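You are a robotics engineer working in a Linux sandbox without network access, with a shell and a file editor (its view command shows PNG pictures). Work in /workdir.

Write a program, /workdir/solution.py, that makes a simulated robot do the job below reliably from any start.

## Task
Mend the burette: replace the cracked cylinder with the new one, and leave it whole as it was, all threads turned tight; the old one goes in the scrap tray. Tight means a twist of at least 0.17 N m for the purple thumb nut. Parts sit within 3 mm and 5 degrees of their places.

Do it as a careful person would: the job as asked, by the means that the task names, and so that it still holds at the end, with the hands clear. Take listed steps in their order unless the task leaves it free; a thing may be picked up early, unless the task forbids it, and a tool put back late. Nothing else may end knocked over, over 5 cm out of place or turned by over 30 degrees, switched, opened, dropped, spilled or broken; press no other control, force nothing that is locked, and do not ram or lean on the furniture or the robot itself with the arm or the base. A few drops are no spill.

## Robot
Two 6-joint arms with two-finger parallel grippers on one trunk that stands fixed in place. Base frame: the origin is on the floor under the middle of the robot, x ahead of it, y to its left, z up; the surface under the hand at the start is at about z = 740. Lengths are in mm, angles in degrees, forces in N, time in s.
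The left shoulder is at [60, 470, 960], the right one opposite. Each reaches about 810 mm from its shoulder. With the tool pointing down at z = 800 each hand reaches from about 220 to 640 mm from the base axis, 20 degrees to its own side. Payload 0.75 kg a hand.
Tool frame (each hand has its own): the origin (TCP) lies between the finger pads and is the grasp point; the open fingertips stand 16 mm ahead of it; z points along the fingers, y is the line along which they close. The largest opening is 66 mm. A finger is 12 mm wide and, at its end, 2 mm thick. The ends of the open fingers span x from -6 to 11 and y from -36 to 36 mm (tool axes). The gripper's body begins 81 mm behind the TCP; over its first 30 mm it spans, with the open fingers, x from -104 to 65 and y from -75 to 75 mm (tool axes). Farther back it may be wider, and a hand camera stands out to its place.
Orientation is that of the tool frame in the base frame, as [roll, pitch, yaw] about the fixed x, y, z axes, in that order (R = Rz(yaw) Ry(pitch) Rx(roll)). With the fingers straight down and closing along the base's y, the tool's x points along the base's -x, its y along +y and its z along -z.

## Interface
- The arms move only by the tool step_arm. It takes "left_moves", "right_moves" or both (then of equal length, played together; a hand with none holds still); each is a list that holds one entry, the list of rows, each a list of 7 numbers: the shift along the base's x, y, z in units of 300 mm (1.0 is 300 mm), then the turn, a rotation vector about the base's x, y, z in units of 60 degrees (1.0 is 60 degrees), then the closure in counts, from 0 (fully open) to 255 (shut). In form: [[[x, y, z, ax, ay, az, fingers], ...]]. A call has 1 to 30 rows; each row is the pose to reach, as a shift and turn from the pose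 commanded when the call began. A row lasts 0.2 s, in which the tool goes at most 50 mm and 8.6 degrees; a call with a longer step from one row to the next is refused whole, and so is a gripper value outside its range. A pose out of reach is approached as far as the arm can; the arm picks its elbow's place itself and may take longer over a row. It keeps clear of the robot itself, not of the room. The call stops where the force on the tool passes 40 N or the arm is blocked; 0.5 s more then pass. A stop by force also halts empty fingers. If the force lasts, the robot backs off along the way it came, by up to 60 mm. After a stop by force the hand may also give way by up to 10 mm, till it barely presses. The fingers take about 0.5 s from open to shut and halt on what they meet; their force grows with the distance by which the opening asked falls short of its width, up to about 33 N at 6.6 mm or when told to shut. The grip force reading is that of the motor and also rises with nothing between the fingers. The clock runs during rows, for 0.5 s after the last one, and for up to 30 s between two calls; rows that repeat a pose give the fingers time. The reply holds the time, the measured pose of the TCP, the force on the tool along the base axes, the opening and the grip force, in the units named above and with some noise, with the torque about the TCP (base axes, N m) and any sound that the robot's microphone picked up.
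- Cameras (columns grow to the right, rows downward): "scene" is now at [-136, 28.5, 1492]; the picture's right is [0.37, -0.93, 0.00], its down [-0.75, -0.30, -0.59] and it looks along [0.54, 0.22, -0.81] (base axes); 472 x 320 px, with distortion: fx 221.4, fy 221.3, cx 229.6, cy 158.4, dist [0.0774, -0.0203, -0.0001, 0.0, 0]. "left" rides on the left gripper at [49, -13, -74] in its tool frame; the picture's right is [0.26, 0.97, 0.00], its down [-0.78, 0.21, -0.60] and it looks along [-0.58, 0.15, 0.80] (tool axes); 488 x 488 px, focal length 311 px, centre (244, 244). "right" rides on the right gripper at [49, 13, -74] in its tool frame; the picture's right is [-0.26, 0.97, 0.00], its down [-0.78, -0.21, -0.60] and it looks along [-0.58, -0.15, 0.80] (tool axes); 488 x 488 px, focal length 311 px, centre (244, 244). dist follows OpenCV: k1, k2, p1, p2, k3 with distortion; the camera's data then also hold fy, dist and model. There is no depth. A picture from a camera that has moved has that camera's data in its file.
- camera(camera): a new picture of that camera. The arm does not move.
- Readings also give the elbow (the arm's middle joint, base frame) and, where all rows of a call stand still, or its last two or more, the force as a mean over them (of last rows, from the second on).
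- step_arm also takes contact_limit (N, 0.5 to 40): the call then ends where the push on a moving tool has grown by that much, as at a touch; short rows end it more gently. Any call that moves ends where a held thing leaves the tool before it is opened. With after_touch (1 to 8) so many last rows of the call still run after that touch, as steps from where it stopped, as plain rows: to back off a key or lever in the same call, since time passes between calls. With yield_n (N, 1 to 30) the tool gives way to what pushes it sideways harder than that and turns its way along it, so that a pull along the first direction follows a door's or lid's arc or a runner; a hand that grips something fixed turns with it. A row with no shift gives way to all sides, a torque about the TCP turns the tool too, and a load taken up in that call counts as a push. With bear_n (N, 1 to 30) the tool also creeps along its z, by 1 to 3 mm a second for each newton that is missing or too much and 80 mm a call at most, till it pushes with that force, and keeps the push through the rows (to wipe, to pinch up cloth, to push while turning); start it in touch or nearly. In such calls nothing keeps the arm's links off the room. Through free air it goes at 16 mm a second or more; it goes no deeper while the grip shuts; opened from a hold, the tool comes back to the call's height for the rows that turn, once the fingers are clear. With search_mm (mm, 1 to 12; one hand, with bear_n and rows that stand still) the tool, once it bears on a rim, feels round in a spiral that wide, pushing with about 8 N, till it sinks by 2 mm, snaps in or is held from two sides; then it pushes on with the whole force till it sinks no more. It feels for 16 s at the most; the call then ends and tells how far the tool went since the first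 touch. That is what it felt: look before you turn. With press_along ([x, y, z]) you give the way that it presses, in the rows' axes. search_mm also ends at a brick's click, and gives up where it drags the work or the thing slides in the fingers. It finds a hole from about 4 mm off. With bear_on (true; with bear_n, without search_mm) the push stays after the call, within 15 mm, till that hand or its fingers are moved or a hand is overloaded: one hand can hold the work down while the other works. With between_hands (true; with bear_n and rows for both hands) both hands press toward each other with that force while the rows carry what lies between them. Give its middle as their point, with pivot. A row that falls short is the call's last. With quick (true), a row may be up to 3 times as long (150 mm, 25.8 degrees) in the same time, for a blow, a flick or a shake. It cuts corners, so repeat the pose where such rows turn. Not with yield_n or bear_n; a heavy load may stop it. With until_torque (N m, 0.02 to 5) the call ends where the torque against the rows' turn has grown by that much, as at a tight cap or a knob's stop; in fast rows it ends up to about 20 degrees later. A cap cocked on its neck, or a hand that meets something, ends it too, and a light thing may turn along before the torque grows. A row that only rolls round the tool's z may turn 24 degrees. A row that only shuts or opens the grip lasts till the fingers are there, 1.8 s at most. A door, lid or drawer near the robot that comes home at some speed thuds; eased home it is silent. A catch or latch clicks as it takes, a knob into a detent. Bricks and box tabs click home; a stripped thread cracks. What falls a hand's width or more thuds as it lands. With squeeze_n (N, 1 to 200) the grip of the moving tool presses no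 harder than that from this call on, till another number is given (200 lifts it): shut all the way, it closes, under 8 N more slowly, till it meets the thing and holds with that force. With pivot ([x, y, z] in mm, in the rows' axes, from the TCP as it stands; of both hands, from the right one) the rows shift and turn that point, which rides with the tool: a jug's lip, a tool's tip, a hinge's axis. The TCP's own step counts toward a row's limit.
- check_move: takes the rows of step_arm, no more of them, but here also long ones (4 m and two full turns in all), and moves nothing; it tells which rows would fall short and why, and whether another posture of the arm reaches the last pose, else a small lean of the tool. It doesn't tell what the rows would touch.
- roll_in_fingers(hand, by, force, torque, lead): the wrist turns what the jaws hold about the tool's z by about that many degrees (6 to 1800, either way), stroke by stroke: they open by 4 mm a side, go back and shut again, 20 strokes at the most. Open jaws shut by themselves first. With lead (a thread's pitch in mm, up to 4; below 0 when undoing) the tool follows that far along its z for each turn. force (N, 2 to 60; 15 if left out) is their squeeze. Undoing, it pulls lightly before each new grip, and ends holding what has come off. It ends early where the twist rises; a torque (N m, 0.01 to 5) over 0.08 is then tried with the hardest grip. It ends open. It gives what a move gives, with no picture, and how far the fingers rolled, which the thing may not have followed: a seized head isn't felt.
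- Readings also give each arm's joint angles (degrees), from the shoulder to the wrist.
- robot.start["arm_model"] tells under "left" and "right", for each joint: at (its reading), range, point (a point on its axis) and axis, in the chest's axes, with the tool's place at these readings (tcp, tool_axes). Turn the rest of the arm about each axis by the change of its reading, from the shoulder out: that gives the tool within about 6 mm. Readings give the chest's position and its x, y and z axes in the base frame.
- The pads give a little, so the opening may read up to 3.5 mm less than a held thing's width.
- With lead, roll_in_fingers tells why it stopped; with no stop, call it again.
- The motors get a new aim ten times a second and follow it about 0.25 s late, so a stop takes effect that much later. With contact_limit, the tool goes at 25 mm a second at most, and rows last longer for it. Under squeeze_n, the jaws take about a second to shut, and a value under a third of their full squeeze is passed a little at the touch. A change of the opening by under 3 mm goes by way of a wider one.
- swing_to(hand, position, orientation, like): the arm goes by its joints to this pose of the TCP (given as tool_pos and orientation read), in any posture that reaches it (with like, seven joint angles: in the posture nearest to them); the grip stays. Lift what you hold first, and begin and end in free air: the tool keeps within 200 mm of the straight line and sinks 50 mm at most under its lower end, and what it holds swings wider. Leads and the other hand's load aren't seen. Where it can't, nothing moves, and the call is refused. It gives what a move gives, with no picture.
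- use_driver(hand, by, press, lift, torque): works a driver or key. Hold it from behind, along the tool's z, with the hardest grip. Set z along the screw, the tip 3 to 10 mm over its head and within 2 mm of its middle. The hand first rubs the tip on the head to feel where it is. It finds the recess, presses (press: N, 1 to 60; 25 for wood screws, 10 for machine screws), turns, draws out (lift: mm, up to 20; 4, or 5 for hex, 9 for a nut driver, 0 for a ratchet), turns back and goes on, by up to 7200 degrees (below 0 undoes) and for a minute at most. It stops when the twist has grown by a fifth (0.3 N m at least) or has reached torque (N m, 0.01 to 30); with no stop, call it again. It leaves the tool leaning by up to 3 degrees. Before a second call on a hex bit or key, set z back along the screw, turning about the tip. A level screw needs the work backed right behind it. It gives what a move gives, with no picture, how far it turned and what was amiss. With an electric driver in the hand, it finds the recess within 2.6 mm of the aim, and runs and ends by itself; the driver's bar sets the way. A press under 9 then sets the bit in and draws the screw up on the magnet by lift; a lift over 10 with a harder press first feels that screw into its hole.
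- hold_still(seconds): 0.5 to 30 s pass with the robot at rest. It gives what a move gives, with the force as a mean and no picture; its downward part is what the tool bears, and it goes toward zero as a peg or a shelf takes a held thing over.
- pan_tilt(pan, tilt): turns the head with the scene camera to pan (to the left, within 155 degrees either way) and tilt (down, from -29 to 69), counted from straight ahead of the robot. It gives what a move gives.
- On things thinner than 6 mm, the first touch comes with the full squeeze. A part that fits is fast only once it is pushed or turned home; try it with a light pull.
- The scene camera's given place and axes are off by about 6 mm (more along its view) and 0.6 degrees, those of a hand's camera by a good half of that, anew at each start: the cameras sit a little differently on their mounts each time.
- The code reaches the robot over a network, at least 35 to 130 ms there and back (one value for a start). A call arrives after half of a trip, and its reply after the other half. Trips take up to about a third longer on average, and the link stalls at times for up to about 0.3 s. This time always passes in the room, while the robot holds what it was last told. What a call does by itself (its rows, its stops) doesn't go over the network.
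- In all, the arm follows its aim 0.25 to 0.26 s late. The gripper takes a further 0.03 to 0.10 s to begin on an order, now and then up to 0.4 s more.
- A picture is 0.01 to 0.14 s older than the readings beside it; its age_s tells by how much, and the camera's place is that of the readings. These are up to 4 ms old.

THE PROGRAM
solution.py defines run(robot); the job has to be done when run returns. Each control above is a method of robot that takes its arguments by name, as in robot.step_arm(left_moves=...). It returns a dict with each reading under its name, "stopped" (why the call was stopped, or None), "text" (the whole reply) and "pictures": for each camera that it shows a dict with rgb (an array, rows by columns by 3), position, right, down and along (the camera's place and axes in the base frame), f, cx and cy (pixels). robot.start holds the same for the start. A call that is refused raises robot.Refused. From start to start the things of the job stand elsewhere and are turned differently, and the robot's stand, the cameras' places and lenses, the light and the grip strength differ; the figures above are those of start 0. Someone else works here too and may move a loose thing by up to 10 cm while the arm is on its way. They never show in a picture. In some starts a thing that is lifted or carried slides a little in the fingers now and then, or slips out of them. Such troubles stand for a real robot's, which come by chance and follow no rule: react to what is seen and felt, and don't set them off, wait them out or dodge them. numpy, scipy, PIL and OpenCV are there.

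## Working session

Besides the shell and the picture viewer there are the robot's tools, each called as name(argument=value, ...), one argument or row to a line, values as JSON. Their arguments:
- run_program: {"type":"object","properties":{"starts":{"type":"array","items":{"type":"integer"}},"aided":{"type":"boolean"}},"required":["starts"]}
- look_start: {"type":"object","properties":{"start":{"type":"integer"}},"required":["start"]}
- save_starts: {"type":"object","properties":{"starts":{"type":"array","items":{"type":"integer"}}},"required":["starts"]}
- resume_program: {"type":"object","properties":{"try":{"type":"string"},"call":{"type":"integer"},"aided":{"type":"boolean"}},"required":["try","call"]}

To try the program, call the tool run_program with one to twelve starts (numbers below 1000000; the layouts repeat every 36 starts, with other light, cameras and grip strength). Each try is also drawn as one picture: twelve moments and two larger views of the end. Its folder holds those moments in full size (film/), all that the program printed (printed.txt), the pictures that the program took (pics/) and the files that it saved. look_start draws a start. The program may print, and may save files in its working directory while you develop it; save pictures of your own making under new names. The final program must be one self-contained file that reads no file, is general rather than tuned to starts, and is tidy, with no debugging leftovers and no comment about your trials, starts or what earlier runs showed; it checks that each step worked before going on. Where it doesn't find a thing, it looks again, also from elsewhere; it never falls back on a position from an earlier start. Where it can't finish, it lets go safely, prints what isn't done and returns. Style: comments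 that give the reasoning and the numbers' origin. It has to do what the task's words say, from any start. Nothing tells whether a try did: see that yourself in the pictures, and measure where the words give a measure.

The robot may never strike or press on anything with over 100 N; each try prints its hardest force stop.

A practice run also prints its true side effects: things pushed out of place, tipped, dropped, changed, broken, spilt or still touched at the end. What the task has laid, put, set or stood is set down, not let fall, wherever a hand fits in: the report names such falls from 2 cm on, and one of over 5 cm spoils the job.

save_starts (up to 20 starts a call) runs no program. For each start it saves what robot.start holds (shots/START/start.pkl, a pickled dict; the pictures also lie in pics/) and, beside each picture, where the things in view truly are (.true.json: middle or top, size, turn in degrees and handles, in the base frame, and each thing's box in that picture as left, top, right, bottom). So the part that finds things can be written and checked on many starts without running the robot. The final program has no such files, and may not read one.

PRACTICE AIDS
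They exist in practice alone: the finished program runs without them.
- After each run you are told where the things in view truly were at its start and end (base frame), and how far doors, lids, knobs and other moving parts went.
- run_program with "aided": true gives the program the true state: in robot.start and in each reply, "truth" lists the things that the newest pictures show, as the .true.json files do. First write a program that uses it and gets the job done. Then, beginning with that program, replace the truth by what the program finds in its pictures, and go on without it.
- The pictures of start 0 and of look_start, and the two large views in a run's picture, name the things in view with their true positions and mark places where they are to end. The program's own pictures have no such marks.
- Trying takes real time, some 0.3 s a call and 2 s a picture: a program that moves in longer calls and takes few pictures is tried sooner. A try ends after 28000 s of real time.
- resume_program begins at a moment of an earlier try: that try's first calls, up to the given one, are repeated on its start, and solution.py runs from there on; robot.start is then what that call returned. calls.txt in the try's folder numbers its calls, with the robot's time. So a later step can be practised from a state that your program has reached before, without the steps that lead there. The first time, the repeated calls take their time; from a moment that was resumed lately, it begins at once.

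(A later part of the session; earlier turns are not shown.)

run_program(
  starts=[6000,6001,6002,6003,6004,6005,6006,6007,6008,6009,6010,6011],
)

```text
start 6000: the program ran to its end; ended at 727 s after 434 calls; force stops 0; side effects: none; picture: runs/040_start6000/film.png
truly, at the start (base frame, mm): new cylinder middle [453.0, -116.0, 770.0], turned 58.0 degrees; valve head middle [450.0, 120.0, 841.0], turned -90.0 degrees; purple thumb nut middle [450.0, 164.0, 850.0], turned -90.0 degrees; purple thumb nut middle [450.0, 76.0, 850.0], turned -90.0 degrees; cracked cylinder middle [450.0, 120.0, 798.0], turned -90.0 degrees; scrap top [350.0, -60.0, 744.0], turned -90.0 degrees; scrap tray middle [350.0, -60.0, 754.0], turned -90.0 degrees; burette leaflet middle [724.0, 90.0, 873.0], turned -82.0 degrees
truly, at the end (base frame, mm): new cylinder middle [449.0, 120.0, 798.0], turned -90.0 degrees; valve head middle [450.0, 120.0, 841.0], turned -91.0 degrees; purple thumb nut middle [450.0, 164.0, 850.0], turned 104.0 degrees; purple thumb nut middle [450.0, 76.0, 850.0], turned 73.0 degrees; cracked cylinder middle [352.0, -63.0, 774.0], turned -59.0 degrees; scrap top [350.0, -60.0, 744.0], turned -90.0 degrees; folded purple works t-shirt middle [457.0, 605.0, 769.0], turned -89.0 degrees; folded purple works t-shirt middle [452.0, 607.0, 749.0], turned -91.0 degrees; scrap tray middle [350.0, -60.0, 754.0], turned -90.0 degrees
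The burette is mended.

start 6001: the program ran to its end; ended at 804 s after 480 calls; force stops 0; side effects: none; picture: runs/040_start6001/film.png
truly, at the start (base frame, mm): new cylinder middle [559.0, -136.0, 770.0], turned 12.0 degrees; valve head middle [450.0, 20.0, 841.0], turned -90.0 degrees; purple thumb nut middle [450.0, 64.0, 850.0], turned -90.0 degrees; purple thumb nut middle [450.0, -24.0, 850.0], turned -90.0 degrees; cracked cylinder middle [450.0, 20.0, 798.0], turned -90.0 degrees; scrap top [350.0, -160.0, 744.0], turned -90.0 degrees; scrap tray middle [350.0, -160.0, 754.0], turned -90.0 degrees
truly, at the end (base frame, mm): new cylinder middle [450.0, 20.0, 798.0], turned -89.0 degrees; valve head middle [450.0, 19.0, 841.0], turned -90.0 degrees; purple thumb nut middle [450.0, 64.0, 850.0], turned 80.0 degrees; purple thumb nut middle [450.0, -24.0, 850.0], turned -176.0 degrees; cracked cylinder middle [351.0, -158.0, 774.0], turned -120.0 degrees; scrap top [350.0, -160.0, 744.0], turned -90.0 degrees; folded purple works t-shirt middle [457.0, 505.0, 769.0], turned -89.0 degrees; folded purple works t-shirt middle [452.0, 507.0, 749.0], turned -91.0 degrees; scrap tray middle [350.0, -160.0, 754.0], turned -90.0 degrees
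The burette is mended.

start 6002: the program ran to its end; ended at 776 s after 468 calls; force stops 0; side effects: none; picture: runs/040_start6002/film.png
truly, at the start (base frame, mm): new cylinder middle [400.0, 142.0, 770.0], turned 99.0 degrees; valve head middle [450.0, 20.0, 841.0], turned -90.0 degrees; purple thumb nut middle [450.0, 64.0, 850.0], turned -90.0 degrees; purple thumb nut middle [450.0, -24.0, 850.0], turned -90.0 degrees; cracked cylinder middle [450.0, 20.0, 798.0], turned -90.0 degrees; scrap top [392.0, -113.0, 744.0], turned 160.0 degrees; scrap tray middle [392.0, -113.0, 754.0], turned 160.0 degrees
truly, at the end (base frame, mm): new cylinder middle [450.0, 20.0, 798.0], turned -87.0 degrees; valve head middle [449.0, 20.0, 841.0], turned -90.0 degrees; purple thumb nut middle [450.0, 64.0, 850.0], turned 72.0 degrees; purple thumb nut middle [450.0, -24.0, 850.0], turned -166.0 degrees; cracked cylinder middle [393.0, -112.0, 774.0], turned -121.0 degrees; scrap top [392.0, -113.0, 744.0], turned 160.0 degrees; folded purple works t-shirt middle [457.0, 505.0, 769.0], turned -89.0 degrees; folded purple works t-shirt middle [452.0, 507.0, 749.0], turned -91.0 degrees; scrap tray middle [392.0, -113.0, 754.0], turned 160.0 degrees
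The burette is mended.

start 6003: the program ran to its end; ended at 786 s after 471 calls; force stops 0; side effects: none; picture: runs/040_start6003/film.png
truly, at the start (base frame, mm): new cylinder middle [446.0, 13.0, 770.0], turned 139.0 degrees; valve head middle [500.0, 170.0, 841.0], turned -90.0 degrees; purple thumb nut middle [500.0, 214.0, 850.0], turned -90.0 degrees; purple thumb nut middle [500.0, 126.0, 850.0], turned -90.0 degrees; cracked cylinder middle [500.0, 170.0, 798.0], turned -90.0 degrees; scrap top [581.0, -65.0, 744.0], turned 176.0 degrees; scrap tray middle [581.0, -65.0, 754.0], turned 176.0 degrees
truly, at the end (base frame, mm): new cylinder middle [500.0, 170.0, 798.0], turned -91.0 degrees; valve head middle [500.0, 170.0, 841.0], turned -91.0 degrees; purple thumb nut middle [500.0, 214.0, 850.0], turned 107.0 degrees; purple thumb nut middle [500.0, 126.0, 850.0], turned 86.0 degrees; cracked cylinder middle [581.0, -66.0, 774.0], turned -89.0 degrees; scrap top [581.0, -65.0, 744.0], turned 176.0 degrees; folded purple works t-shirt middle [507.0, 655.0, 769.0], turned -89.0 degrees; folded purple works t-shirt middle [502.0, 657.0, 749.0], turned -91.0 degrees
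The burette is mended.

start 6004: the program ran to its end; ended at 662 s after 398 calls; force stops 0; side effects: none; picture: runs/040_start6004/film.png
truly, at the start (base frame, mm): new cylinder middle [538.0, -3.0, 770.0], turned 117.0 degrees; valve head middle [450.0, 170.0, 841.0], turned -90.0 degrees; purple thumb nut middle [450.0, 214.0, 850.0], turned -90.0 degrees; purple thumb nut middle [450.0, 126.0, 850.0], turned -90.0 degrees; cracked cylinder middle [450.0, 170.0, 798.0], turned -90.0 degrees; scrap top [390.0, 11.0, 744.0], turned 90.0 degrees; scrap tray middle [390.0, 11.0, 754.0], turned 90.0 degrees; folded purple works t-shirt middle [457.0, 655.0, 769.0], turned -89.0 degrees
truly, at the end (base frame, mm): valve head middle [450.0, 170.0, 841.0], turned -91.0 degrees; purple thumb nut middle [450.0, 214.0, 850.0], turned 103.0 degrees; purple thumb nut middle [450.0, 126.0, 850.0], turned 89.0 degrees; cracked cylinder middle [390.0, 11.0, 774.0], turned -60.0 degrees; scrap top [390.0, 11.0, 744.0], turned 90.0 degrees; folded purple works t-shirt middle [457.0, 655.0, 769.0], turned -89.0 degrees; folded purple works t-shirt middle [452.0, 657.0, 749.0], turned -91.0 degrees
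The burette is mended.

start 6005: the program ran to its end; ended at 616 s after 366 calls; force stops 0; side effects: none; picture: runs/040_start6005/film.png
truly, at the start (base frame, mm): new cylinder middle [515.0, 98.0, 770.0], turned -30.0 degrees; valve head middle [450.0, 220.0, 841.0], turned -90.0 degrees; purple thumb nut middle [450.0, 264.0, 850.0], turned -90.0 degrees; purple thumb nut middle [450.0, 176.0, 850.0], turned -90.0 degrees; cracked cylinder middle [450.0, 220.0, 798.0], turned -90.0 degrees; scrap top [417.0, 34.0, 744.0], turned -2.0 degrees; scrap tray middle [417.0, 34.0, 754.0], turned -2.0 degrees
truly, at the end (base frame, mm): new cylinder middle [450.0, 220.0, 798.0], turned -90.0 degrees; valve head middle [450.0, 220.0, 841.0], turned -91.0 degrees; purple thumb nut middle [450.0, 264.0, 850.0], turned 88.0 degrees; purple thumb nut middle [450.0, 176.0, 850.0], turned 85.0 degrees; cracked cylinder middle [418.0, 33.0, 774.0], turned -64.0 degrees; scrap top [417.0, 34.0, 744.0], turned -2.0 degrees; folded purple works t-shirt middle [457.0, 705.0, 769.0], turned -89.0 degrees; folded purple works t-shirt middle [452.0, 707.0, 749.0], turned -91.0 degrees
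The burette is mended.

start 6006: the program ran to its end; ended at 607 s after 374 calls; force stops 0; side effects: none; picture: runs/040_start6006/film.png
truly, at the start (base frame, mm): new cylinder middle [354.0, 121.0, 770.0], turned -40.0 degrees; valve head middle [450.0, 170.0, 841.0], turned -90.0 degrees; purple thumb nut middle [450.0, 214.0, 850.0], turned -90.0 degrees; purple thumb nut middle [450.0, 126.0, 850.0], turned -90.0 degrees; cracked cylinder middle [450.0, 170.0, 798.0], turned -90.0 degrees; scrap top [350.0, -10.0, 744.0], turned -90.0 degrees; scrap tray middle [350.0, -10.0, 754.0], turned -90.0 degrees; folded purple works t-shirt middle [457.0, 655.0, 769.0], turned -89.0 degrees; folded purple works t-shirt middle [452.0, 657.0, 749.0], turned -91.0 degrees
truly, at the end (base frame, mm): new cylinder middle [450.0, 170.0, 798.0], turned -89.0 degrees; valve head middle [450.0, 170.0, 841.0], turned -90.0 degrees; purple thumb nut middle [450.0, 214.0, 850.0], turned 79.0 degrees; purple thumb nut middle [450.0, 126.0, 850.0], turned 84.0 degrees; cracked cylinder middle [351.0, -12.0, 774.0], turned -60.0 degrees; scrap top [350.0, -10.0, 744.0], turned -90.0 degrees; folded purple works t-shirt middle [457.0, 655.0, 769.0], turned -89.0 degrees; folded purple works t-shirt middle [452.0, 657.0, 749.0], turned -91.0 degrees
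The burette is mended.

start 6007: the program ran to its end; ended at 776 s after 483 calls; force stops 0; side effects: none; picture: runs/040_start6007/film.png
truly, at the start (base frame, mm): new cylinder middle [489.0, -134.0, 770.0], turned 93.0 degrees; valve head middle [450.0, 120.0, 841.0], turned -90.0 degrees; purple thumb nut middle [450.0, 164.0, 850.0], turned -90.0 degrees; purple thumb nut middle [450.0, 76.0, 850.0], turned -90.0 degrees; cracked cylinder middle [450.0, 120.0, 798.0], turned -90.0 degrees; scrap top [415.0, -34.0, 744.0], turned 94.0 degrees; scrap tray middle [415.0, -34.0, 754.0], turned 94.0 degrees
truly, at the end (base frame, mm): new cylinder middle [450.0, 119.0, 798.0], turned -91.0 degrees; valve head middle [450.0, 120.0, 841.0], turned -90.0 degrees; purple thumb nut middle [450.0, 164.0, 850.0], turned 90.0 degrees; purple thumb nut middle [450.0, 76.0, 850.0], turned 73.0 degrees; cracked cylinder middle [416.0, -35.0, 774.0], turned -51.0 degrees; scrap top [415.0, -34.0, 744.0], turned 94.0 degrees; folded purple works t-shirt middle [457.0, 605.0, 769.0], turned -89.0 degrees; folded purple works t-shirt middle [452.0, 607.0, 749.0], turned -91.0 degrees
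Trying again: the left arm was stopped: stopped in row 9 (left hand): the held thing left the tool; the commanded pose is now the measured one.
The burette is mended.

start 6008: the program ran to its end; ended at 666 s after 391 calls; force stops 0; side effects: none; picture: runs/040_start6008/film.png
truly, at the start (base frame, mm): new cylinder middle [558.0, 235.0, 770.0], turned 141.0 degrees; valve head middle [500.0, 120.0, 841.0], turned -90.0 degrees; purple thumb nut middle [500.0, 164.0, 850.0], turned -90.0 degrees; purple thumb nut middle [500.0, 76.0, 850.0], turned -90.0 degrees; cracked cylinder middle [500.0, 120.0, 798.0], turned -90.0 degrees; scrap top [400.0, -60.0, 744.0], turned -90.0 degrees; scrap tray middle [400.0, -60.0, 754.0], turned -90.0 degrees
truly, at the end (base frame, mm): new cylinder middle [500.0, 120.0, 798.0], turned -92.0 degrees; valve head middle [500.0, 120.0, 841.0], turned -91.0 degrees; purple thumb nut middle [500.0, 164.0, 850.0], turned 100.0 degrees; purple thumb nut middle [500.0, 76.0, 850.0], turned 139.0 degrees; cracked cylinder middle [399.0, -61.0, 774.0], turned -60.0 degrees; scrap top [400.0, -60.0, 744.0], turned -90.0 degrees; folded purple works t-shirt middle [507.0, 605.0, 769.0], turned -89.0 degrees; folded purple works t-shirt middle [502.0, 607.0, 749.0], turned -91.0 degrees
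The burette is mended.

start 6009: the program ran to its end; ended at 709 s after 426 calls; force stops 0; side effects: none; picture: runs/040_start6009/film.png
truly, at the start (base frame, mm): new cylinder middle [500.0, -185.0, 770.0], turned 85.0 degrees; valve head middle [450.0, 20.0, 841.0], turned -90.0 degrees; purple thumb nut middle [450.0, 64.0, 850.0], turned -90.0 degrees; purple thumb nut middle [450.0, -24.0, 850.0], turned -90.0 degrees; cracked cylinder middle [450.0, 20.0, 798.0], turned -90.0 degrees; scrap top [383.0, -129.0, 744.0], turned 76.0 degrees; scrap tray middle [383.0, -129.0, 754.0], turned 76.0 degrees
truly, at the end (base frame, mm): new cylinder middle [450.0, 20.0, 798.0], turned -90.0 degrees; valve head middle [450.0, 20.0, 841.0], turned -91.0 degrees; purple thumb nut middle [450.0, 64.0, 850.0], turned 92.0 degrees; purple thumb nut middle [450.0, -24.0, 850.0], turned -163.0 degrees; cracked cylinder middle [384.0, -128.0, 774.0], turned -118.0 degrees; scrap top [383.0, -129.0, 744.0], turned 76.0 degrees; folded purple works t-shirt middle [457.0, 505.0, 769.0], turned -89.0 degrees; folded purple works t-shirt middle [452.0, 507.0, 749.0], turned -91.0 degrees; scrap tray middle [383.0, -129.0, 754.0], turned 76.0 degrees
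Trying again: the valve head is not where it was.
The burette is mended.

start 6010: the program ran to its end; ended at 750 s after 459 calls; force stops 0; side effects: none; picture: runs/040_start6010/film.png
truly, at the start (base frame, mm): new cylinder middle [521.0, -101.0, 770.0], turned -19.0 degrees; valve head middle [450.0, 120.0, 841.0], turned -90.0 degrees; purple thumb nut middle [450.0, 164.0, 850.0], turned -90.0 degrees; purple thumb nut middle [450.0, 76.0, 850.0], turned -90.0 degrees; cracked cylinder middle [450.0, 120.0, 798.0], turned -90.0 degrees; scrap top [404.0, -43.0, 744.0], turned 32.0 degrees; scrap tray middle [404.0, -43.0, 754.0], turned 32.0 degrees
truly, at the end (base frame, mm): new cylinder middle [450.0, 119.0, 798.0], turned -88.0 degrees; valve head middle [450.0, 120.0, 841.0], turned -90.0 degrees; purple thumb nut middle [450.0, 164.0, 850.0], turned 106.0 degrees; purple thumb nut middle [450.0, 76.0, 850.0], turned 92.0 degrees; cracked cylinder middle [405.0, -46.0, 774.0], turned -57.0 degrees; scrap top [404.0, -43.0, 744.0], turned 32.0 degrees; folded purple works t-shirt middle [457.0, 605.0, 769.0], turned -89.0 degrees; folded purple works t-shirt middle [452.0, 607.0, 749.0], turned -91.0 degrees
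The burette is mended.

start 6011: the program ran to its end; ended at 737 s after 428 calls; force stops 0; side effects: none; picture: runs/040_start6011/film.png
truly, at the start (base frame, mm): new cylinder middle [316.0, -54.0, 770.0], turned -67.0 degrees; valve head middle [450.0, 20.0, 841.0], turned -90.0 degrees; purple thumb nut middle [450.0, 64.0, 850.0], turned -90.0 degrees; purple thumb nut middle [450.0, -24.0, 850.0], turned -90.0 degrees; cracked cylinder middle [450.0, 20.0, 798.0], turned -90.0 degrees; scrap top [350.0, -160.0, 744.0], turned -90.0 degrees; scrap tray middle [350.0, -160.0, 754.0], turned -90.0 degrees; burette leaflet middle [675.0, 26.0, 873.0], turned -69.0 degrees
truly, at the end (base frame, mm): new cylinder middle [450.0, 20.0, 798.0], turned -90.0 degrees; valve head middle [450.0, 20.0, 841.0], turned -91.0 degrees; purple thumb nut middle [450.0, 64.0, 850.0], turned 77.0 degrees; purple thumb nut middle [450.0, -24.0, 850.0], turned 117.0 degrees; cracked cylinder middle [351.0, -157.0, 774.0], turned -117.0 degrees; scrap top [350.0, -160.0, 744.0], turned -90.0 degrees; folded purple works t-shirt middle [457.0, 505.0, 769.0], turned -89.0 degrees; folded purple works t-shirt middle [452.0, 507.0, 749.0], turned -91.0 degrees; scrap tray middle [350.0, -160.0, 754.0], turned -90.0 degrees
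The burette is mended.
```

View /workdir/runs/040_start6004/film.png

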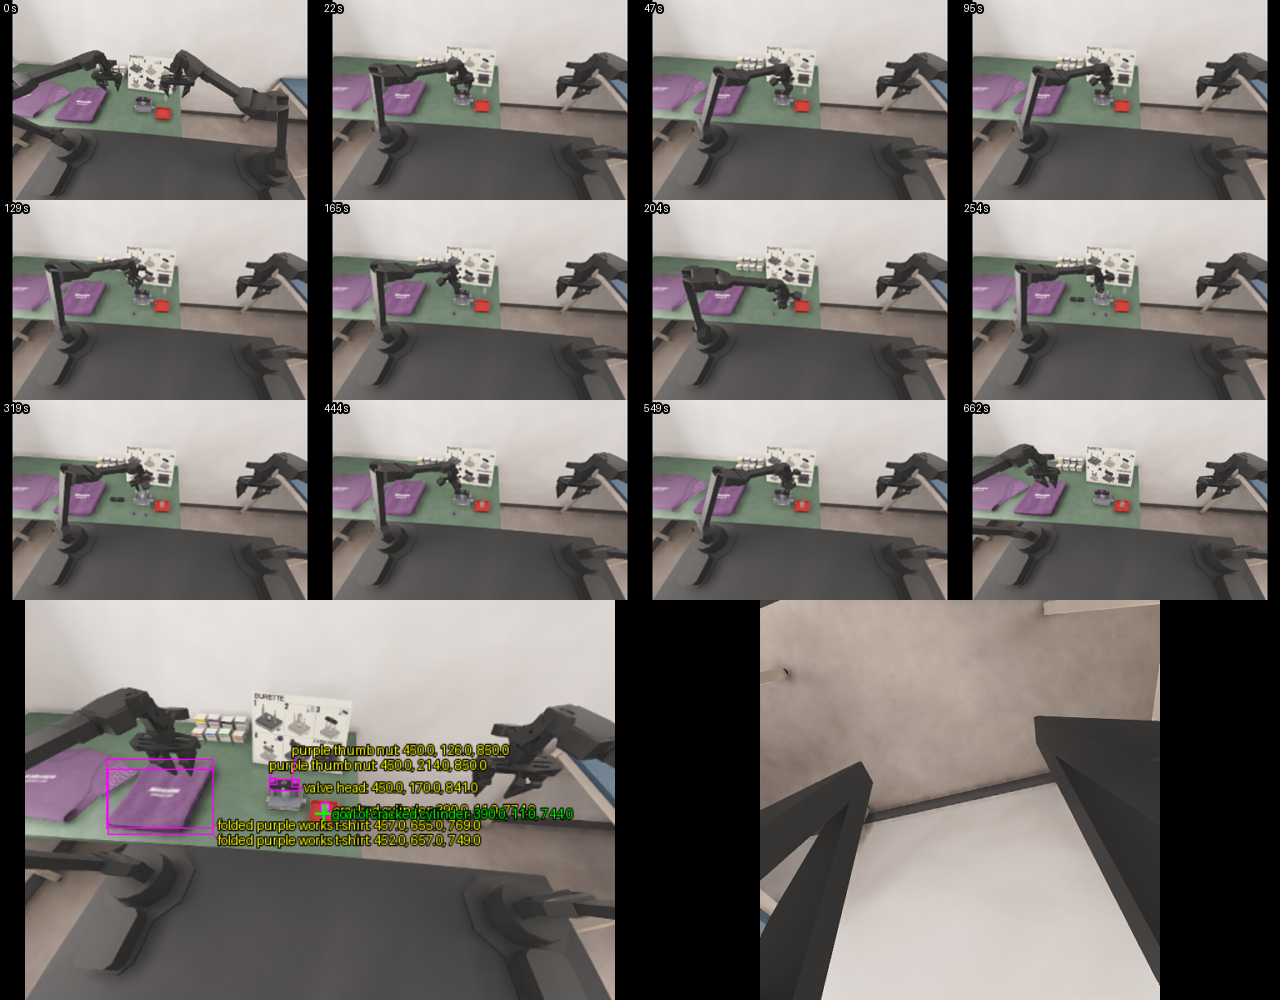

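```bash
cd /workdir; sed -n 1,430p solution.py
```

```text
"""Mend the burette: swap its cracked glass cylinder for the new one.

Both thumb nuts are undone and set aside with the valve head, the cracked cylinder is stood in the
scrap tray, the new one is slid over the piston with its scale to the front, and head and nuts go
back on, the nuts turned till the wrist feels them tight.

The parts have under a millimetre of play, while the arms' readings are off by several. So all is
done by sight: models of the parts are fitted to the edges in the hand cameras' pictures, and the
burette's base, which is screwed to the table, serves as the mark by which each arm learns its
errors. Every part is looked at before it is taken, in the fingers, and after it is set down; one
that has been moved or has slipped is searched for and taken again.
"""

import contextlib
import copy
import itertools

import cv2
import numpy as np
from numpy.linalg import inv, norm
from scipy.spatial.transform import Rotation


class Trouble(Exception):
    """A step did not work; the text says what was seen or felt."""


# ---------------------------------------------------------------------------------------------
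# Poses: 4 x 4 matrices, in mm and degrees
# ---------------------------------------------------------------------------------------------

def pose(position=(0, 0, 0), rotation=np.eye(3)):
    result = np.eye(4)
    result[:3, :3], result[:3, 3] = rotation, position
    return result


def shift(x=0, y=0, z=0):
    return pose((x, y, z))


def turn(axis, degrees):
    """A turn about "x", "y" or "z"."""
    i, j = {"x": (1, 2), "y": (2, 0), "z": (0, 1)}[axis]
    result = np.eye(4)
    result[i, i] = result[j, j] = np.cos(np.radians(degrees))
    result[j, i] = np.sin(np.radians(degrees))
    result[i, j] = -result[j, i]
    return result


def from_six(six):
    """The pose of a shift and a rotation vector."""
    return pose(six[:3], Rotation.from_rotvec(six[3:], degrees=True).as_matrix())


def to_six(frame):
    return np.r_[frame[:3, 3], Rotation.from_matrix(frame[:3, :3]).as_rotvec(degrees=True)]


def apply(frame, points):
    return np.asarray(points) @ frame[:3, :3].T + frame[:3, 3]


def between(start, end, part):
    return start @ from_six(part * to_six(inv(start) @ end))


def unit(vectors):
    return vectors / (norm(vectors, axis=-1, keepdims=True) + 1e-12)


def bearing(vector):
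    return np.degrees(np.arctan2(vector[1], vector[0]))


def wrap(degrees):
    return (degrees + 180) % 360 - 180


def tilt(frame):
    """The angle of a frame's z axis from straight up."""
    return np.degrees(np.arccos(np.clip(frame[2, 2], -1, 1)))


def is_tipping(frame):
    """Whether a round part in this pose is neither on an end nor on its side."""
    return 5 < tilt(frame) % 90 < 85


def grid(*ranges):
    return np.stack(np.meshgrid(*ranges, indexing="ij"), -1).reshape(-1, len(ranges)).astype(float)


DOWN = turn("y", 180)  # fingers down, the hand camera on the robot's side of them


# ---------------------------------------------------------------------------------------------
# Shapes of the parts, measured in close pictures from several sides
# ---------------------------------------------------------------------------------------------

# Colours as View gives them (brightness, magenta, warmth; the bare table is 1, 0, 0), for a
# solid's sides and for what faces up.
BARE = (1.0, 0.03, 0.0)
SLATE = ((0.6, 0.22, -0.04), (1.1, 0.45, -0.06))
BLACK = ((0.41, 0.13, -0.02), (0.54, 0.2, 0.02))
GRAPHITE = ((0.52, 0.2, 0.0), (0.6, 0.23, 0.0))
STEEL = ((0.66, 0.27, 0.0), (1.2, 0.42, 0.1))
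WHITE = ((1.15, 0.35, 0.08), (1.5, 0.48, 0.1))
PURPLE = ((0.56, 0.7, -0.02), (1.03, 1.1, 0.0))
LEVER = ((0.7, 0.85, 0.0),) * 2
SHADE = ((0.3, 0.2, 0.0),) * 2
GLASS = ((1.22, 0.25, 0.04), (1.4, 0.35, 0.06))
BORE = (GLASS[0], GLASS[0])
CLEARNESS = 0.3  # the share of what lies behind that shows through a cylinder
ORANGE = ((0.82, 0.4, 0.75),) * 2
RED = ((0.9, 1.5, 1.1),) * 2

TABLE = 740.0         # the table top in the base frame; the heights below count from it
DECK = 28.0           # where the cylinder's foot sits on the burette
SEAT = 88.0           # the underside of the valve head
STUD_Y = 44.0         # the studs stand this far to either side of the piston
NUT_SEAT = 103.0      # the top of the valve head
THREAD = 6.0          # a nut comes free this much higher, at 1 mm a turn
STUD_TOP = 114.5
PISTON_TOP = 53.5
TRAY_FLOOR = 4.0
NUT_RADIUS, NUT_HEIGHT = 12.5, 15.0
TUBE_RADIUS, TUBE_HEIGHT = 15.0, 60.0


class Solid:
    """A convex body between two level polygons. Without colours it only hides other bodies."""

    def __init__(self, lower, upper, low, high, colours, smooth=False):
        count = len(lower)
        lower, upper = np.c_[lower, np.full(count, low, float)], np.c_[upper, np.full(count, high, float)]
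        this = np.arange(count)
        after = (this + 1) % count
        self.colours, self.corners = colours, np.vstack([lower, upper])
        self.middle = self.corners.mean(0)
        self.size = norm(self.corners - self.middle, axis=1).max()
        # Faces: the sides, then the bottom, then the top.
        normals = unit(np.vstack([np.cross(lower[after] - lower, upper - lower), (0, 0, 1), (0, 0, 1)]))
        on_face = np.vstack([lower, lower[0], upper[0]])
        self.normals = normals * np.sign(((on_face - self.middle) * normals).sum(1))[:, None]
        self.offsets = (self.normals * on_face).sum(1)
        self.edge_from = np.vstack([lower, upper, lower])
        self.edge_to = np.vstack([lower[after], upper[after], upper])
        self.edge_faces = np.c_[np.tile(this, 3), np.r_[[count] * count, [count + 1] * count, (this - 1) % count]]
        self.edge_sharp = np.r_[[True] * (2 * count), [not smooth] * count]

    def hit(self, origin, rays):
        """Which of the rays enter the body, how far along, and the normals of the faces there."""
        toward = self.middle - origin
        near = np.flatnonzero((rays @ toward) ** 2 > (toward @ toward - self.size ** 2) * (rays ** 2 @ (1, 1, 1)))
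        slope = self.normals @ rays[near].T + 1e-12
        reach = (self.offsets - self.normals @ origin)[:, None] / slope
        entries = np.where(slope < 0, reach, -np.inf)
        entry, leave = entries.max(0), np.where(slope > 0, reach, np.inf).min(0)
        meets = (0 < entry) & (entry < leave)
        return near[meets], entry[meets], self.normals[entries[:, meets].argmax(0)]

    def distance(self, points):
        """How far points lie outside the body; a little short of it beyond the corners."""
        return (points @ self.normals.T - self.offsets).max(-1)


def prism(outline, low, high, colours):
    return Solid(outline, outline, low, high, colours)


def block(half_x, half_y, low, high, colours, x=0, y=0):
    return prism(np.array([(1, 1), (-1, 1), (-1, -1), (1, -1)]) * (half_x, half_y) + (x, y), low, high, colours)


def rod(radius, low, high, colours, y=0, x=0, top_radius=None):
    angles = np.linspace(0, 2 * np.pi, 32 if radius > 8 else 16, endpoint=False)
    ring = np.c_[np.cos(angles), np.sin(angles)]
    return Solid(ring * radius + (x, y), ring * (top_radius or radius) + (x, y), low, high, colours, smooth=True)


def corners(shape):
    return np.vstack([solid.corners for solid in shape])


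def surface(solid):
    """Points on a solid's edges and underside, close enough that no stud gets between them."""
    rim = np.linspace(solid.edge_from, solid.edge_to, 8 if len(solid.corners) < 20 else 3)[:-1].reshape(-1, 3)
    return np.vstack([rim, rim[rim[:, 2] == rim[:, 2].min()] * (0.4, 0.8, 0)])


def moved(shape, y, z):
    result = copy.deepcopy(shape)
    for solid in result:
        solid.offsets = solid.offsets + solid.normals @ (0, y, z)
        for points in (solid.middle, solid.corners, solid.edge_from, solid.edge_to):
            points += (0, y, z)
    return result


def distance(points, bodies):
    """How far points lie from the nearest of some (shape, pose) pairs."""
    nearest = np.full(np.shape(points)[:-1], np.inf)
    for shape, frame in bodies:
        local = apply(inv(frame), points)
        for solid in shape:
            nearest = np.minimum(nearest, solid.distance(local))
    return nearest


# Each shape has its origin in the middle of its underside; the studs lie along y.
BASE_SHAPE = [block(55.9, 63, 20.7, 26.9, SLATE), block(54.7, 61.8, 5, 20.7, WHITE), block(11.8, 82, 0, 2.9, WHITE),
              rod(10.3, 26.9, 38, BLACK), rod(10.7, 38, 51, WHITE), rod(10.7, 51, PISTON_TOP, WHITE, top_radius=8.2)]
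for stud_y in (-STUD_Y, STUD_Y):
    BASE_SHAPE += [rod(6.4, 26.9, SEAT - 1, STEEL, stud_y), rod(3, SEAT - 1, NUT_SEAT, None, stud_y),
                   rod(3.1, NUT_SEAT, STUD_TOP, (WHITE[1],) * 2, stud_y)]
HEAD_OUTLINE = np.array([(18, 50.6), (12.6, 56), (-12.6, 56), (-18, 50.6)])
HEAD_SHAPE = [prism(np.vstack([HEAD_OUTLINE, -HEAD_OUTLINE]), 0, NUT_SEAT - SEAT, GRAPHITE),
              rod(9.1, 15, 19.4, (GRAPHITE[1], STEEL[1])), block(11.5, 3.2, 19.4, 26.2, LEVER),
              block(21, 5, 2, 13, None), *(rod(3.5, 14, 15.01, SHADE, y) for y in (-STUD_Y, STUD_Y))]
NUT_SHAPE = [rod(NUT_RADIUS, 4.1, NUT_HEIGHT, PURPLE), rod(7, 0, 4.1, PURPLE),
             rod(3.1, -0.01, NUT_HEIGHT + 0.01, SHADE)]
TUBE_SHAPE = [rod(TUBE_RADIUS, 0, TUBE_HEIGHT, GLASS), rod(11, -0.01, TUBE_HEIGHT + 0.01, BORE)]
CRACKED_SHAPE = [*TUBE_SHAPE, rod(TUBE_RADIUS + 0.1, 3, 13, ORANGE)]
# The ink on a cylinder, as from and to (degrees from its front), height and thickness: ticks, then numerals.
SCALE = [*((-20 if tick % 2 else -31, -6, 13.7 + 6.6 * tick, 1) for tick in range(7)),
         (0, 10, 26.9, 4), (0, 22, 40.1, 4), (0, 22, 53.3, 4)]
WHOLE_SHAPE = [*BASE_SHAPE, *moved(HEAD_SHAPE, 0, SEAT), *moved(NUT_SHAPE, STUD_Y, NUT_SEAT),
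               *moved(NUT_SHAPE, -STUD_Y, NUT_SEAT)]
TRAY_SHAPE = [block(52, 47, 0, TRAY_FLOOR, RED), *(block(1.5, 40, 0, 28, RED, x=x) for x in (-53.5, 53.5)),
              *(block(45, 1.5, 0, 28, RED, y=y) for y in (-48.5, 48.5)),
              *(rod(10, 0, 28, RED, y, x) for x, y in grid((-45, 45), (-40, 40)))]
# The leaflet leans back from its foot, which is its origin; the robot's own platform stands in the base frame.
LEAFLET_SHAPE = [Solid(*(np.array([(185, 215), (x, 215), (x, -215), (185, -215)]) for x in (0, 125)), 0, 265, None)]
PLATFORM = ([block(192, 600, 0, 832, None)], np.eye(4))


# ---------------------------------------------------------------------------------------------
# Seeing
# ---------------------------------------------------------------------------------------------

def likeness(seen, expected):
    """How alike colours are, from 0 to 1. Brightness counts little: the hands cast shadows."""
    seen, expected = (np.concatenate([np.log(colour[..., :1] + 0.01), colour[..., 1:] / (colour[..., :1] + 0.01)], -1)
                      for colour in (np.asarray(seen), np.asarray(expected)))
    return np.exp(-0.5 * (((seen - expected) / ((0.4, 0.055, 0.1) + (0, 0.2, 0.25) * abs(expected))) ** 2).sum(-1))


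class View:
    """A picture with the best guess of its camera's pose, and its colours relative to the table."""

    def __init__(self, picture, camera=None):
        if camera is None:
            axes = np.column_stack([picture["right"], picture["down"], picture["along"]])
            camera = pose(picture["position"], Rotation.from_matrix(axes).as_matrix())
        self.camera, self.focal = camera, picture["f"]
        self.centre = np.array([picture["cx"], picture["cy"]]) - 0.5
        self.bend = picture["dist"][:2] if "dist" in picture else (0, 0)
        rgb = cv2.GaussianBlur(np.asarray(picture["rgb"], np.float32), (0, 0), 0.8) + 1
        # The table is the only large green thing, so it takes out brightness and colour cast.
        green = (rgb[..., 0] * rgb[..., 2] < 0.84 * rgb[..., 1] ** 2) & (rgb[..., 1] > 60)
        rgb /= np.median(rgb[green], 0) if green.sum() > 500 else np.array([118, 140, 124])
        red, green, blue = np.moveaxis(rgb, 2, 0)
        self.colour = np.dstack([rgb.mean(2), 2.5 * ((red + blue) / 2 - green), red - blue])
        self.open = np.zeros(red.shape, np.float32)  # 1 where neither frame nor finger is in the way
        self.open[4:-4, 4:-4] = 1

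    def project(self, points, camera=None):
        local = apply(inv(self.camera if camera is None else camera), points)
        flat = local[..., :2] / np.maximum(local[..., 2:], 1)
        square = np.minimum((flat ** 2).sum(-1, keepdims=True), 3)
        return flat * (1 + self.bend[0] * square + self.bend[1] * square ** 2) * self.focal + self.centre

    def rays(self, pixels):
        flat = bent = (np.asarray(pixels) - self.centre) / self.focal
        for _ in range(4):
            square = (flat ** 2).sum(-1, keepdims=True)
            flat = bent / (1 + self.bend[0] * square + self.bend[1] * square ** 2)
        return np.c_[flat, np.ones(len(flat))] @ self.camera[:3, :3].T

    @staticmethod
    def sample(image, pixels):
        """Values between the pixels, 0 outside; OpenCV wants the places as a table under 32768 long."""
        flat = np.clip(pixels, -99, 9999).reshape(-1, 2).astype(np.float32)
        table = np.pad(flat, ((0, 1024 - len(flat) % 1024), (0, 0))).reshape(-1, 1024, 2)
        values = cv2.remap(image, table, None, cv2.INTER_LINEAR)
        return values.reshape(table.size // 2, -1)[:len(flat)].reshape(pixels.shape[:-1] + image.shape[2:])

    def sees(self, pixels):
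        return self.sample(self.open, pixels) > 0.99

    def trace(self, bodies, rays):
        """What each ray meets first among (shape, pose) pairs: how far off, and its colour."""
        nearest, colour = np.full(len(rays), np.inf), np.tile(BARE, (len(rays), 1))
        for shape, frame in bodies:
            origin, local = apply(inv(frame), self.camera[:3, 3]), rays @ frame[:3, :3]
            for solid in shape:
                hits, reach, normals = solid.hit(origin, local)
                first = reach < nearest[hits]
                nearest[hits[first]] = reach[first]
                faces_up = (normals[first] @ frame[2, :3] > 0.75).astype(int)
                colour[hits[first]] = np.array(solid.colours)[faces_up] if solid.colours else np.nan
        return nearest, colour

    def expect(self, bodies):
        """Note for each pixel how near the known bodies are, their colour or the table's, and how well that agrees."""
        rows, columns = self.open.shape
        down, right = np.arange(1.5, rows, 4), np.arange(1.5, columns, 4)
        depth, colour = self.trace(bodies, self.rays(grid(down, right)[:, ::-1]))
        coarse = np.c_[np.minimum(depth, 9999), colour].reshape(len(down), -1, 4).astype(np.float32)
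        fine = cv2.resize(coarse, (columns, rows), interpolation=cv2.INTER_NEAREST)
        explained = np.nan_to_num(likeness(self.colour, fine[..., 1:]), nan=0.5)
        self.known = np.dstack([self.open, fine[..., 0], explained]).astype(np.float32)
        self.backdrop = np.nan_to_num(fine[..., 1:] - BARE).astype(np.float32)

    def tint(self, shape, pixels):
        """What the known bodies behind these pixels add to a body's colours, which were measured on the bare table."""
        return self.sample(self.backdrop, pixels) * CLEARNESS * (shape[0].colours is GLASS)

    def match(self, shape, frame, shifts=((0, 0, 0),)):
        """For each shift of a body: how much better it explains its pixels than what is known, and its share in sight.

        Its colour must also end at its outline, or any large patch of that colour would do.
        """
        pixels = self.project(apply(frame, corners(shape)))
        step = np.ptp(pixels, axis=0).max() / 14
        ranges = [np.arange(low - 2.5 * step, high + 3 * step, step) for low, high in zip(pixels.min(0), pixels.max(0))]
        rays = self.rays(grid(*ranges))
        depth, colour = self.trace([(shape, frame)], rays)
        inside = np.isfinite(depth + colour[:, 0])
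        if inside.sum() < 10:
            return np.zeros(len(shifts)), np.zeros(len(shifts))
        grown = cv2.dilate(inside.reshape(len(ranges[0]), -1).astype(np.uint8), np.ones((5, 5))).ravel() > 0
        around = grown & np.isinf(depth)
        depth[~inside], colour[~inside] = depth[inside].mean(), np.median(colour[inside], 0)
        points = (self.camera[:3, 3] + rays * depth[:, None])[inside | around] + np.array(shifts)[:, None]
        colour, inside = colour[inside | around], inside[inside | around]
        pixels = self.project(points)
        free, known_depth, explained = np.moveaxis(self.sample(self.known, pixels), 2, 0)
        seen = (free > 0.99) & (apply(inv(self.camera), points)[..., 2] < known_depth + 5)
        gain = (likeness(self.sample(self.colour, pixels), colour + self.tint(shape, pixels)) - explained) * seen
        share = seen[:, inside].mean(1)
        spill = np.maximum(gain[:, ~inside], 0).sum(1) / (seen[:, ~inside].sum(1) + 1)
        return gain[:, inside].mean(1) / np.maximum(share, 0.6) - spill, share

    def search(self, shape, rests, spots):
        """The likeliest few poses of a body in one of the rests (poses over the origin) on one of the spots."""
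        found = []
        colours = np.array([colour for solid in shape if solid.colours for colour in solid.colours])
        for rest in rests:
            pixels = self.project(spots + apply(rest, shape[0].middle))
            free, _, explained = self.sample(self.known, pixels).T
            tinted = colours + self.tint(shape, pixels)[:, None]
            alike = likeness(self.sample(self.colour, pixels)[:, None], tinted).max(1)
            likely = spots[(free > 0.99) & (alike > explained + 0.1)]
            # A body looks much the same within a fifth of the camera's height, so one drawing serves such a patch.
            patches = np.round(likely * 5 / (self.camera[2, 3] - TABLE)) @ (1, 1e3, 1e6)
            for patch in (likely[patches == number] for number in np.unique(patches)):
                scores = self.match(shape, pose(patch.mean(0)) @ rest, patch - patch.mean(0))[0]
                found.append((scores.max(), pose(patch[scores.argmax()]) @ rest))
        found.sort(key=lambda entry: -entry[0])
        return [frame for score, frame in found[:6] if score > 0.15]

    def outline(self, bodies, others=(), spacing=3.0):
        """Points on the bodies' visible edges, the way across each edge, and the colour step there."""
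        origin, points, tangents = self.camera[:3, 3], [], []
        for shape, frame in bodies:
            for solid in (solid for solid in shape if solid.colours):
                facing = (solid.normals @ apply(inv(frame), origin) > solid.offsets)[solid.edge_faces].sum(1)
                shown = (facing == 1) | ((facing == 2) & solid.edge_sharp)
                start, end = apply(frame, solid.edge_from[shown]), apply(frame, solid.edge_to[shown])
                length = np.minimum(norm(self.project(end) - self.project(start), axis=1), 600)
                run = np.r_[0, np.cumsum(length)]
                at = np.arange(spacing / 2, run[-1], spacing)
                edge = np.searchsorted(run, at) - 1
                points.append(start[edge] + (end - start)[edge] * ((at - run[edge]) / length[edge])[:, None])
                tangents.append(unit(end - start)[edge])
        points, tangents = np.vstack(points), np.vstack(tangents)
        pixels = self.project(points)
        across = unit(self.project(points + 0.1 * tangents) - pixels)[:, ::-1] * (-1, 1)
        # An edge is of use where both sides roughly keep their colour for 3 px, about twice the blur.
        everything = [*bodies, *others]
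        sides = [self.trace(everything, self.rays(pixels + across * k))[1] for k in (-3, -0.6, 0.6, 3)]
        step = sides[2] - sides[1]
        change = np.maximum(norm(sides[1] - sides[0], axis=1), norm(sides[3] - sides[2], axis=1))
        unhidden = self.trace(everything, points - origin)[0] > 0.997
        keep = unhidden & (norm(step, axis=1) > np.maximum(0.12, 3.5 * change))
        return points[keep], across[keep], step[keep]

    def edges(self, pixels, across, step, reach):
        """Where a colour step like the expected one lies within reach (px), and a weight for each."""
        places = np.arange(-reach - 1.5, reach + 1.51, 0.5)
        line = pixels[:, None] + across[:, None] * places[:, None]
        along = across[:, None, ::-1] * (-1, 1)
        profile = sum(self.sample(self.colour, line + along * k) for k in (-1.5, 0, 1.5)) / 3
        rise, places = ((profile[:, 4:] - profile[:, :-4]) * unit(step)[:, None]).sum(2), places[2:-2]
        before, here, after = rise[:, :-2], rise[:, 1:-1], rise[:, 2:]
        # Over 2 px a blurred edge rises by a third of its step; more than that is no better.
        full = norm(step, axis=1) / 3
        worth = np.minimum(here, full[:, None]) * (here >= before) * (here > after) * self.sees(line[:, 3:-3])
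        best = np.arange(len(pixels)), (worth * np.exp(-0.5 * (places[1:-1] / reach) ** 2)).argmax(1)
        peak = 0.25 * (before[best] - after[best]) / np.minimum(before[best] - 2 * here[best] + after[best], -1e-6)
        weight = (worth[best] > np.maximum(0.35 * full, 0.025)) * np.minimum(here[best] / 0.12, 1)
        return pixels + across * (places[1:-1][best[1]] + np.clip(peak, -0.5, 0.5))[:, None], weight

    def best_shift(self, pixels, across, step, reach):
        """The shift in the picture (px) at which the edges agree best, and how well they do."""
        stride = max(1.5, reach / 16)
        blurred = cv2.GaussianBlur(self.colour, (0, 0), 0.6 * stride)
        some = slice(None, None, len(pixels) // 150 + 1)
        shifts = grid(*[np.arange(-16, 17) * stride] * 2)
        shifts = shifts[norm(shifts, axis=1) <= reach]
        places, half = pixels[some] + shifts[:, None], across[some] * (stride + 0.5)
        rise = self.sample(blurred, places + half) - self.sample(blurred, places - half)
        agreement = 2 * (rise * step[some]).sum(2) / ((rise ** 2).sum(2) / 0.7 + 0.7 * (step[some] ** 2).sum(1))
        seen = self.sees(places + half) & self.sees(places - half)
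        score = ((np.maximum(agreement, 0) ** 2 - 0.1) * seen).mean(1) * (1 - 0.2 * (shifts ** 2).sum(1) / reach ** 2)
        return shifts[score.argmax()], score.max()

    def fit(self, bodies, anchor, spread, others=(), reach=12):
        """Move the bodies as one until their edges lie on the picture's.

        The move is a shift and turn in the anchor's frame, expected within the covariance
        `spread`. Gives that move, its covariance, and the share and number of the edge points in
        sight that were then found within a pixel or half a millimetre.
        """
        def moving(six):
            return anchor @ from_six(six) @ inv(anchor)
```

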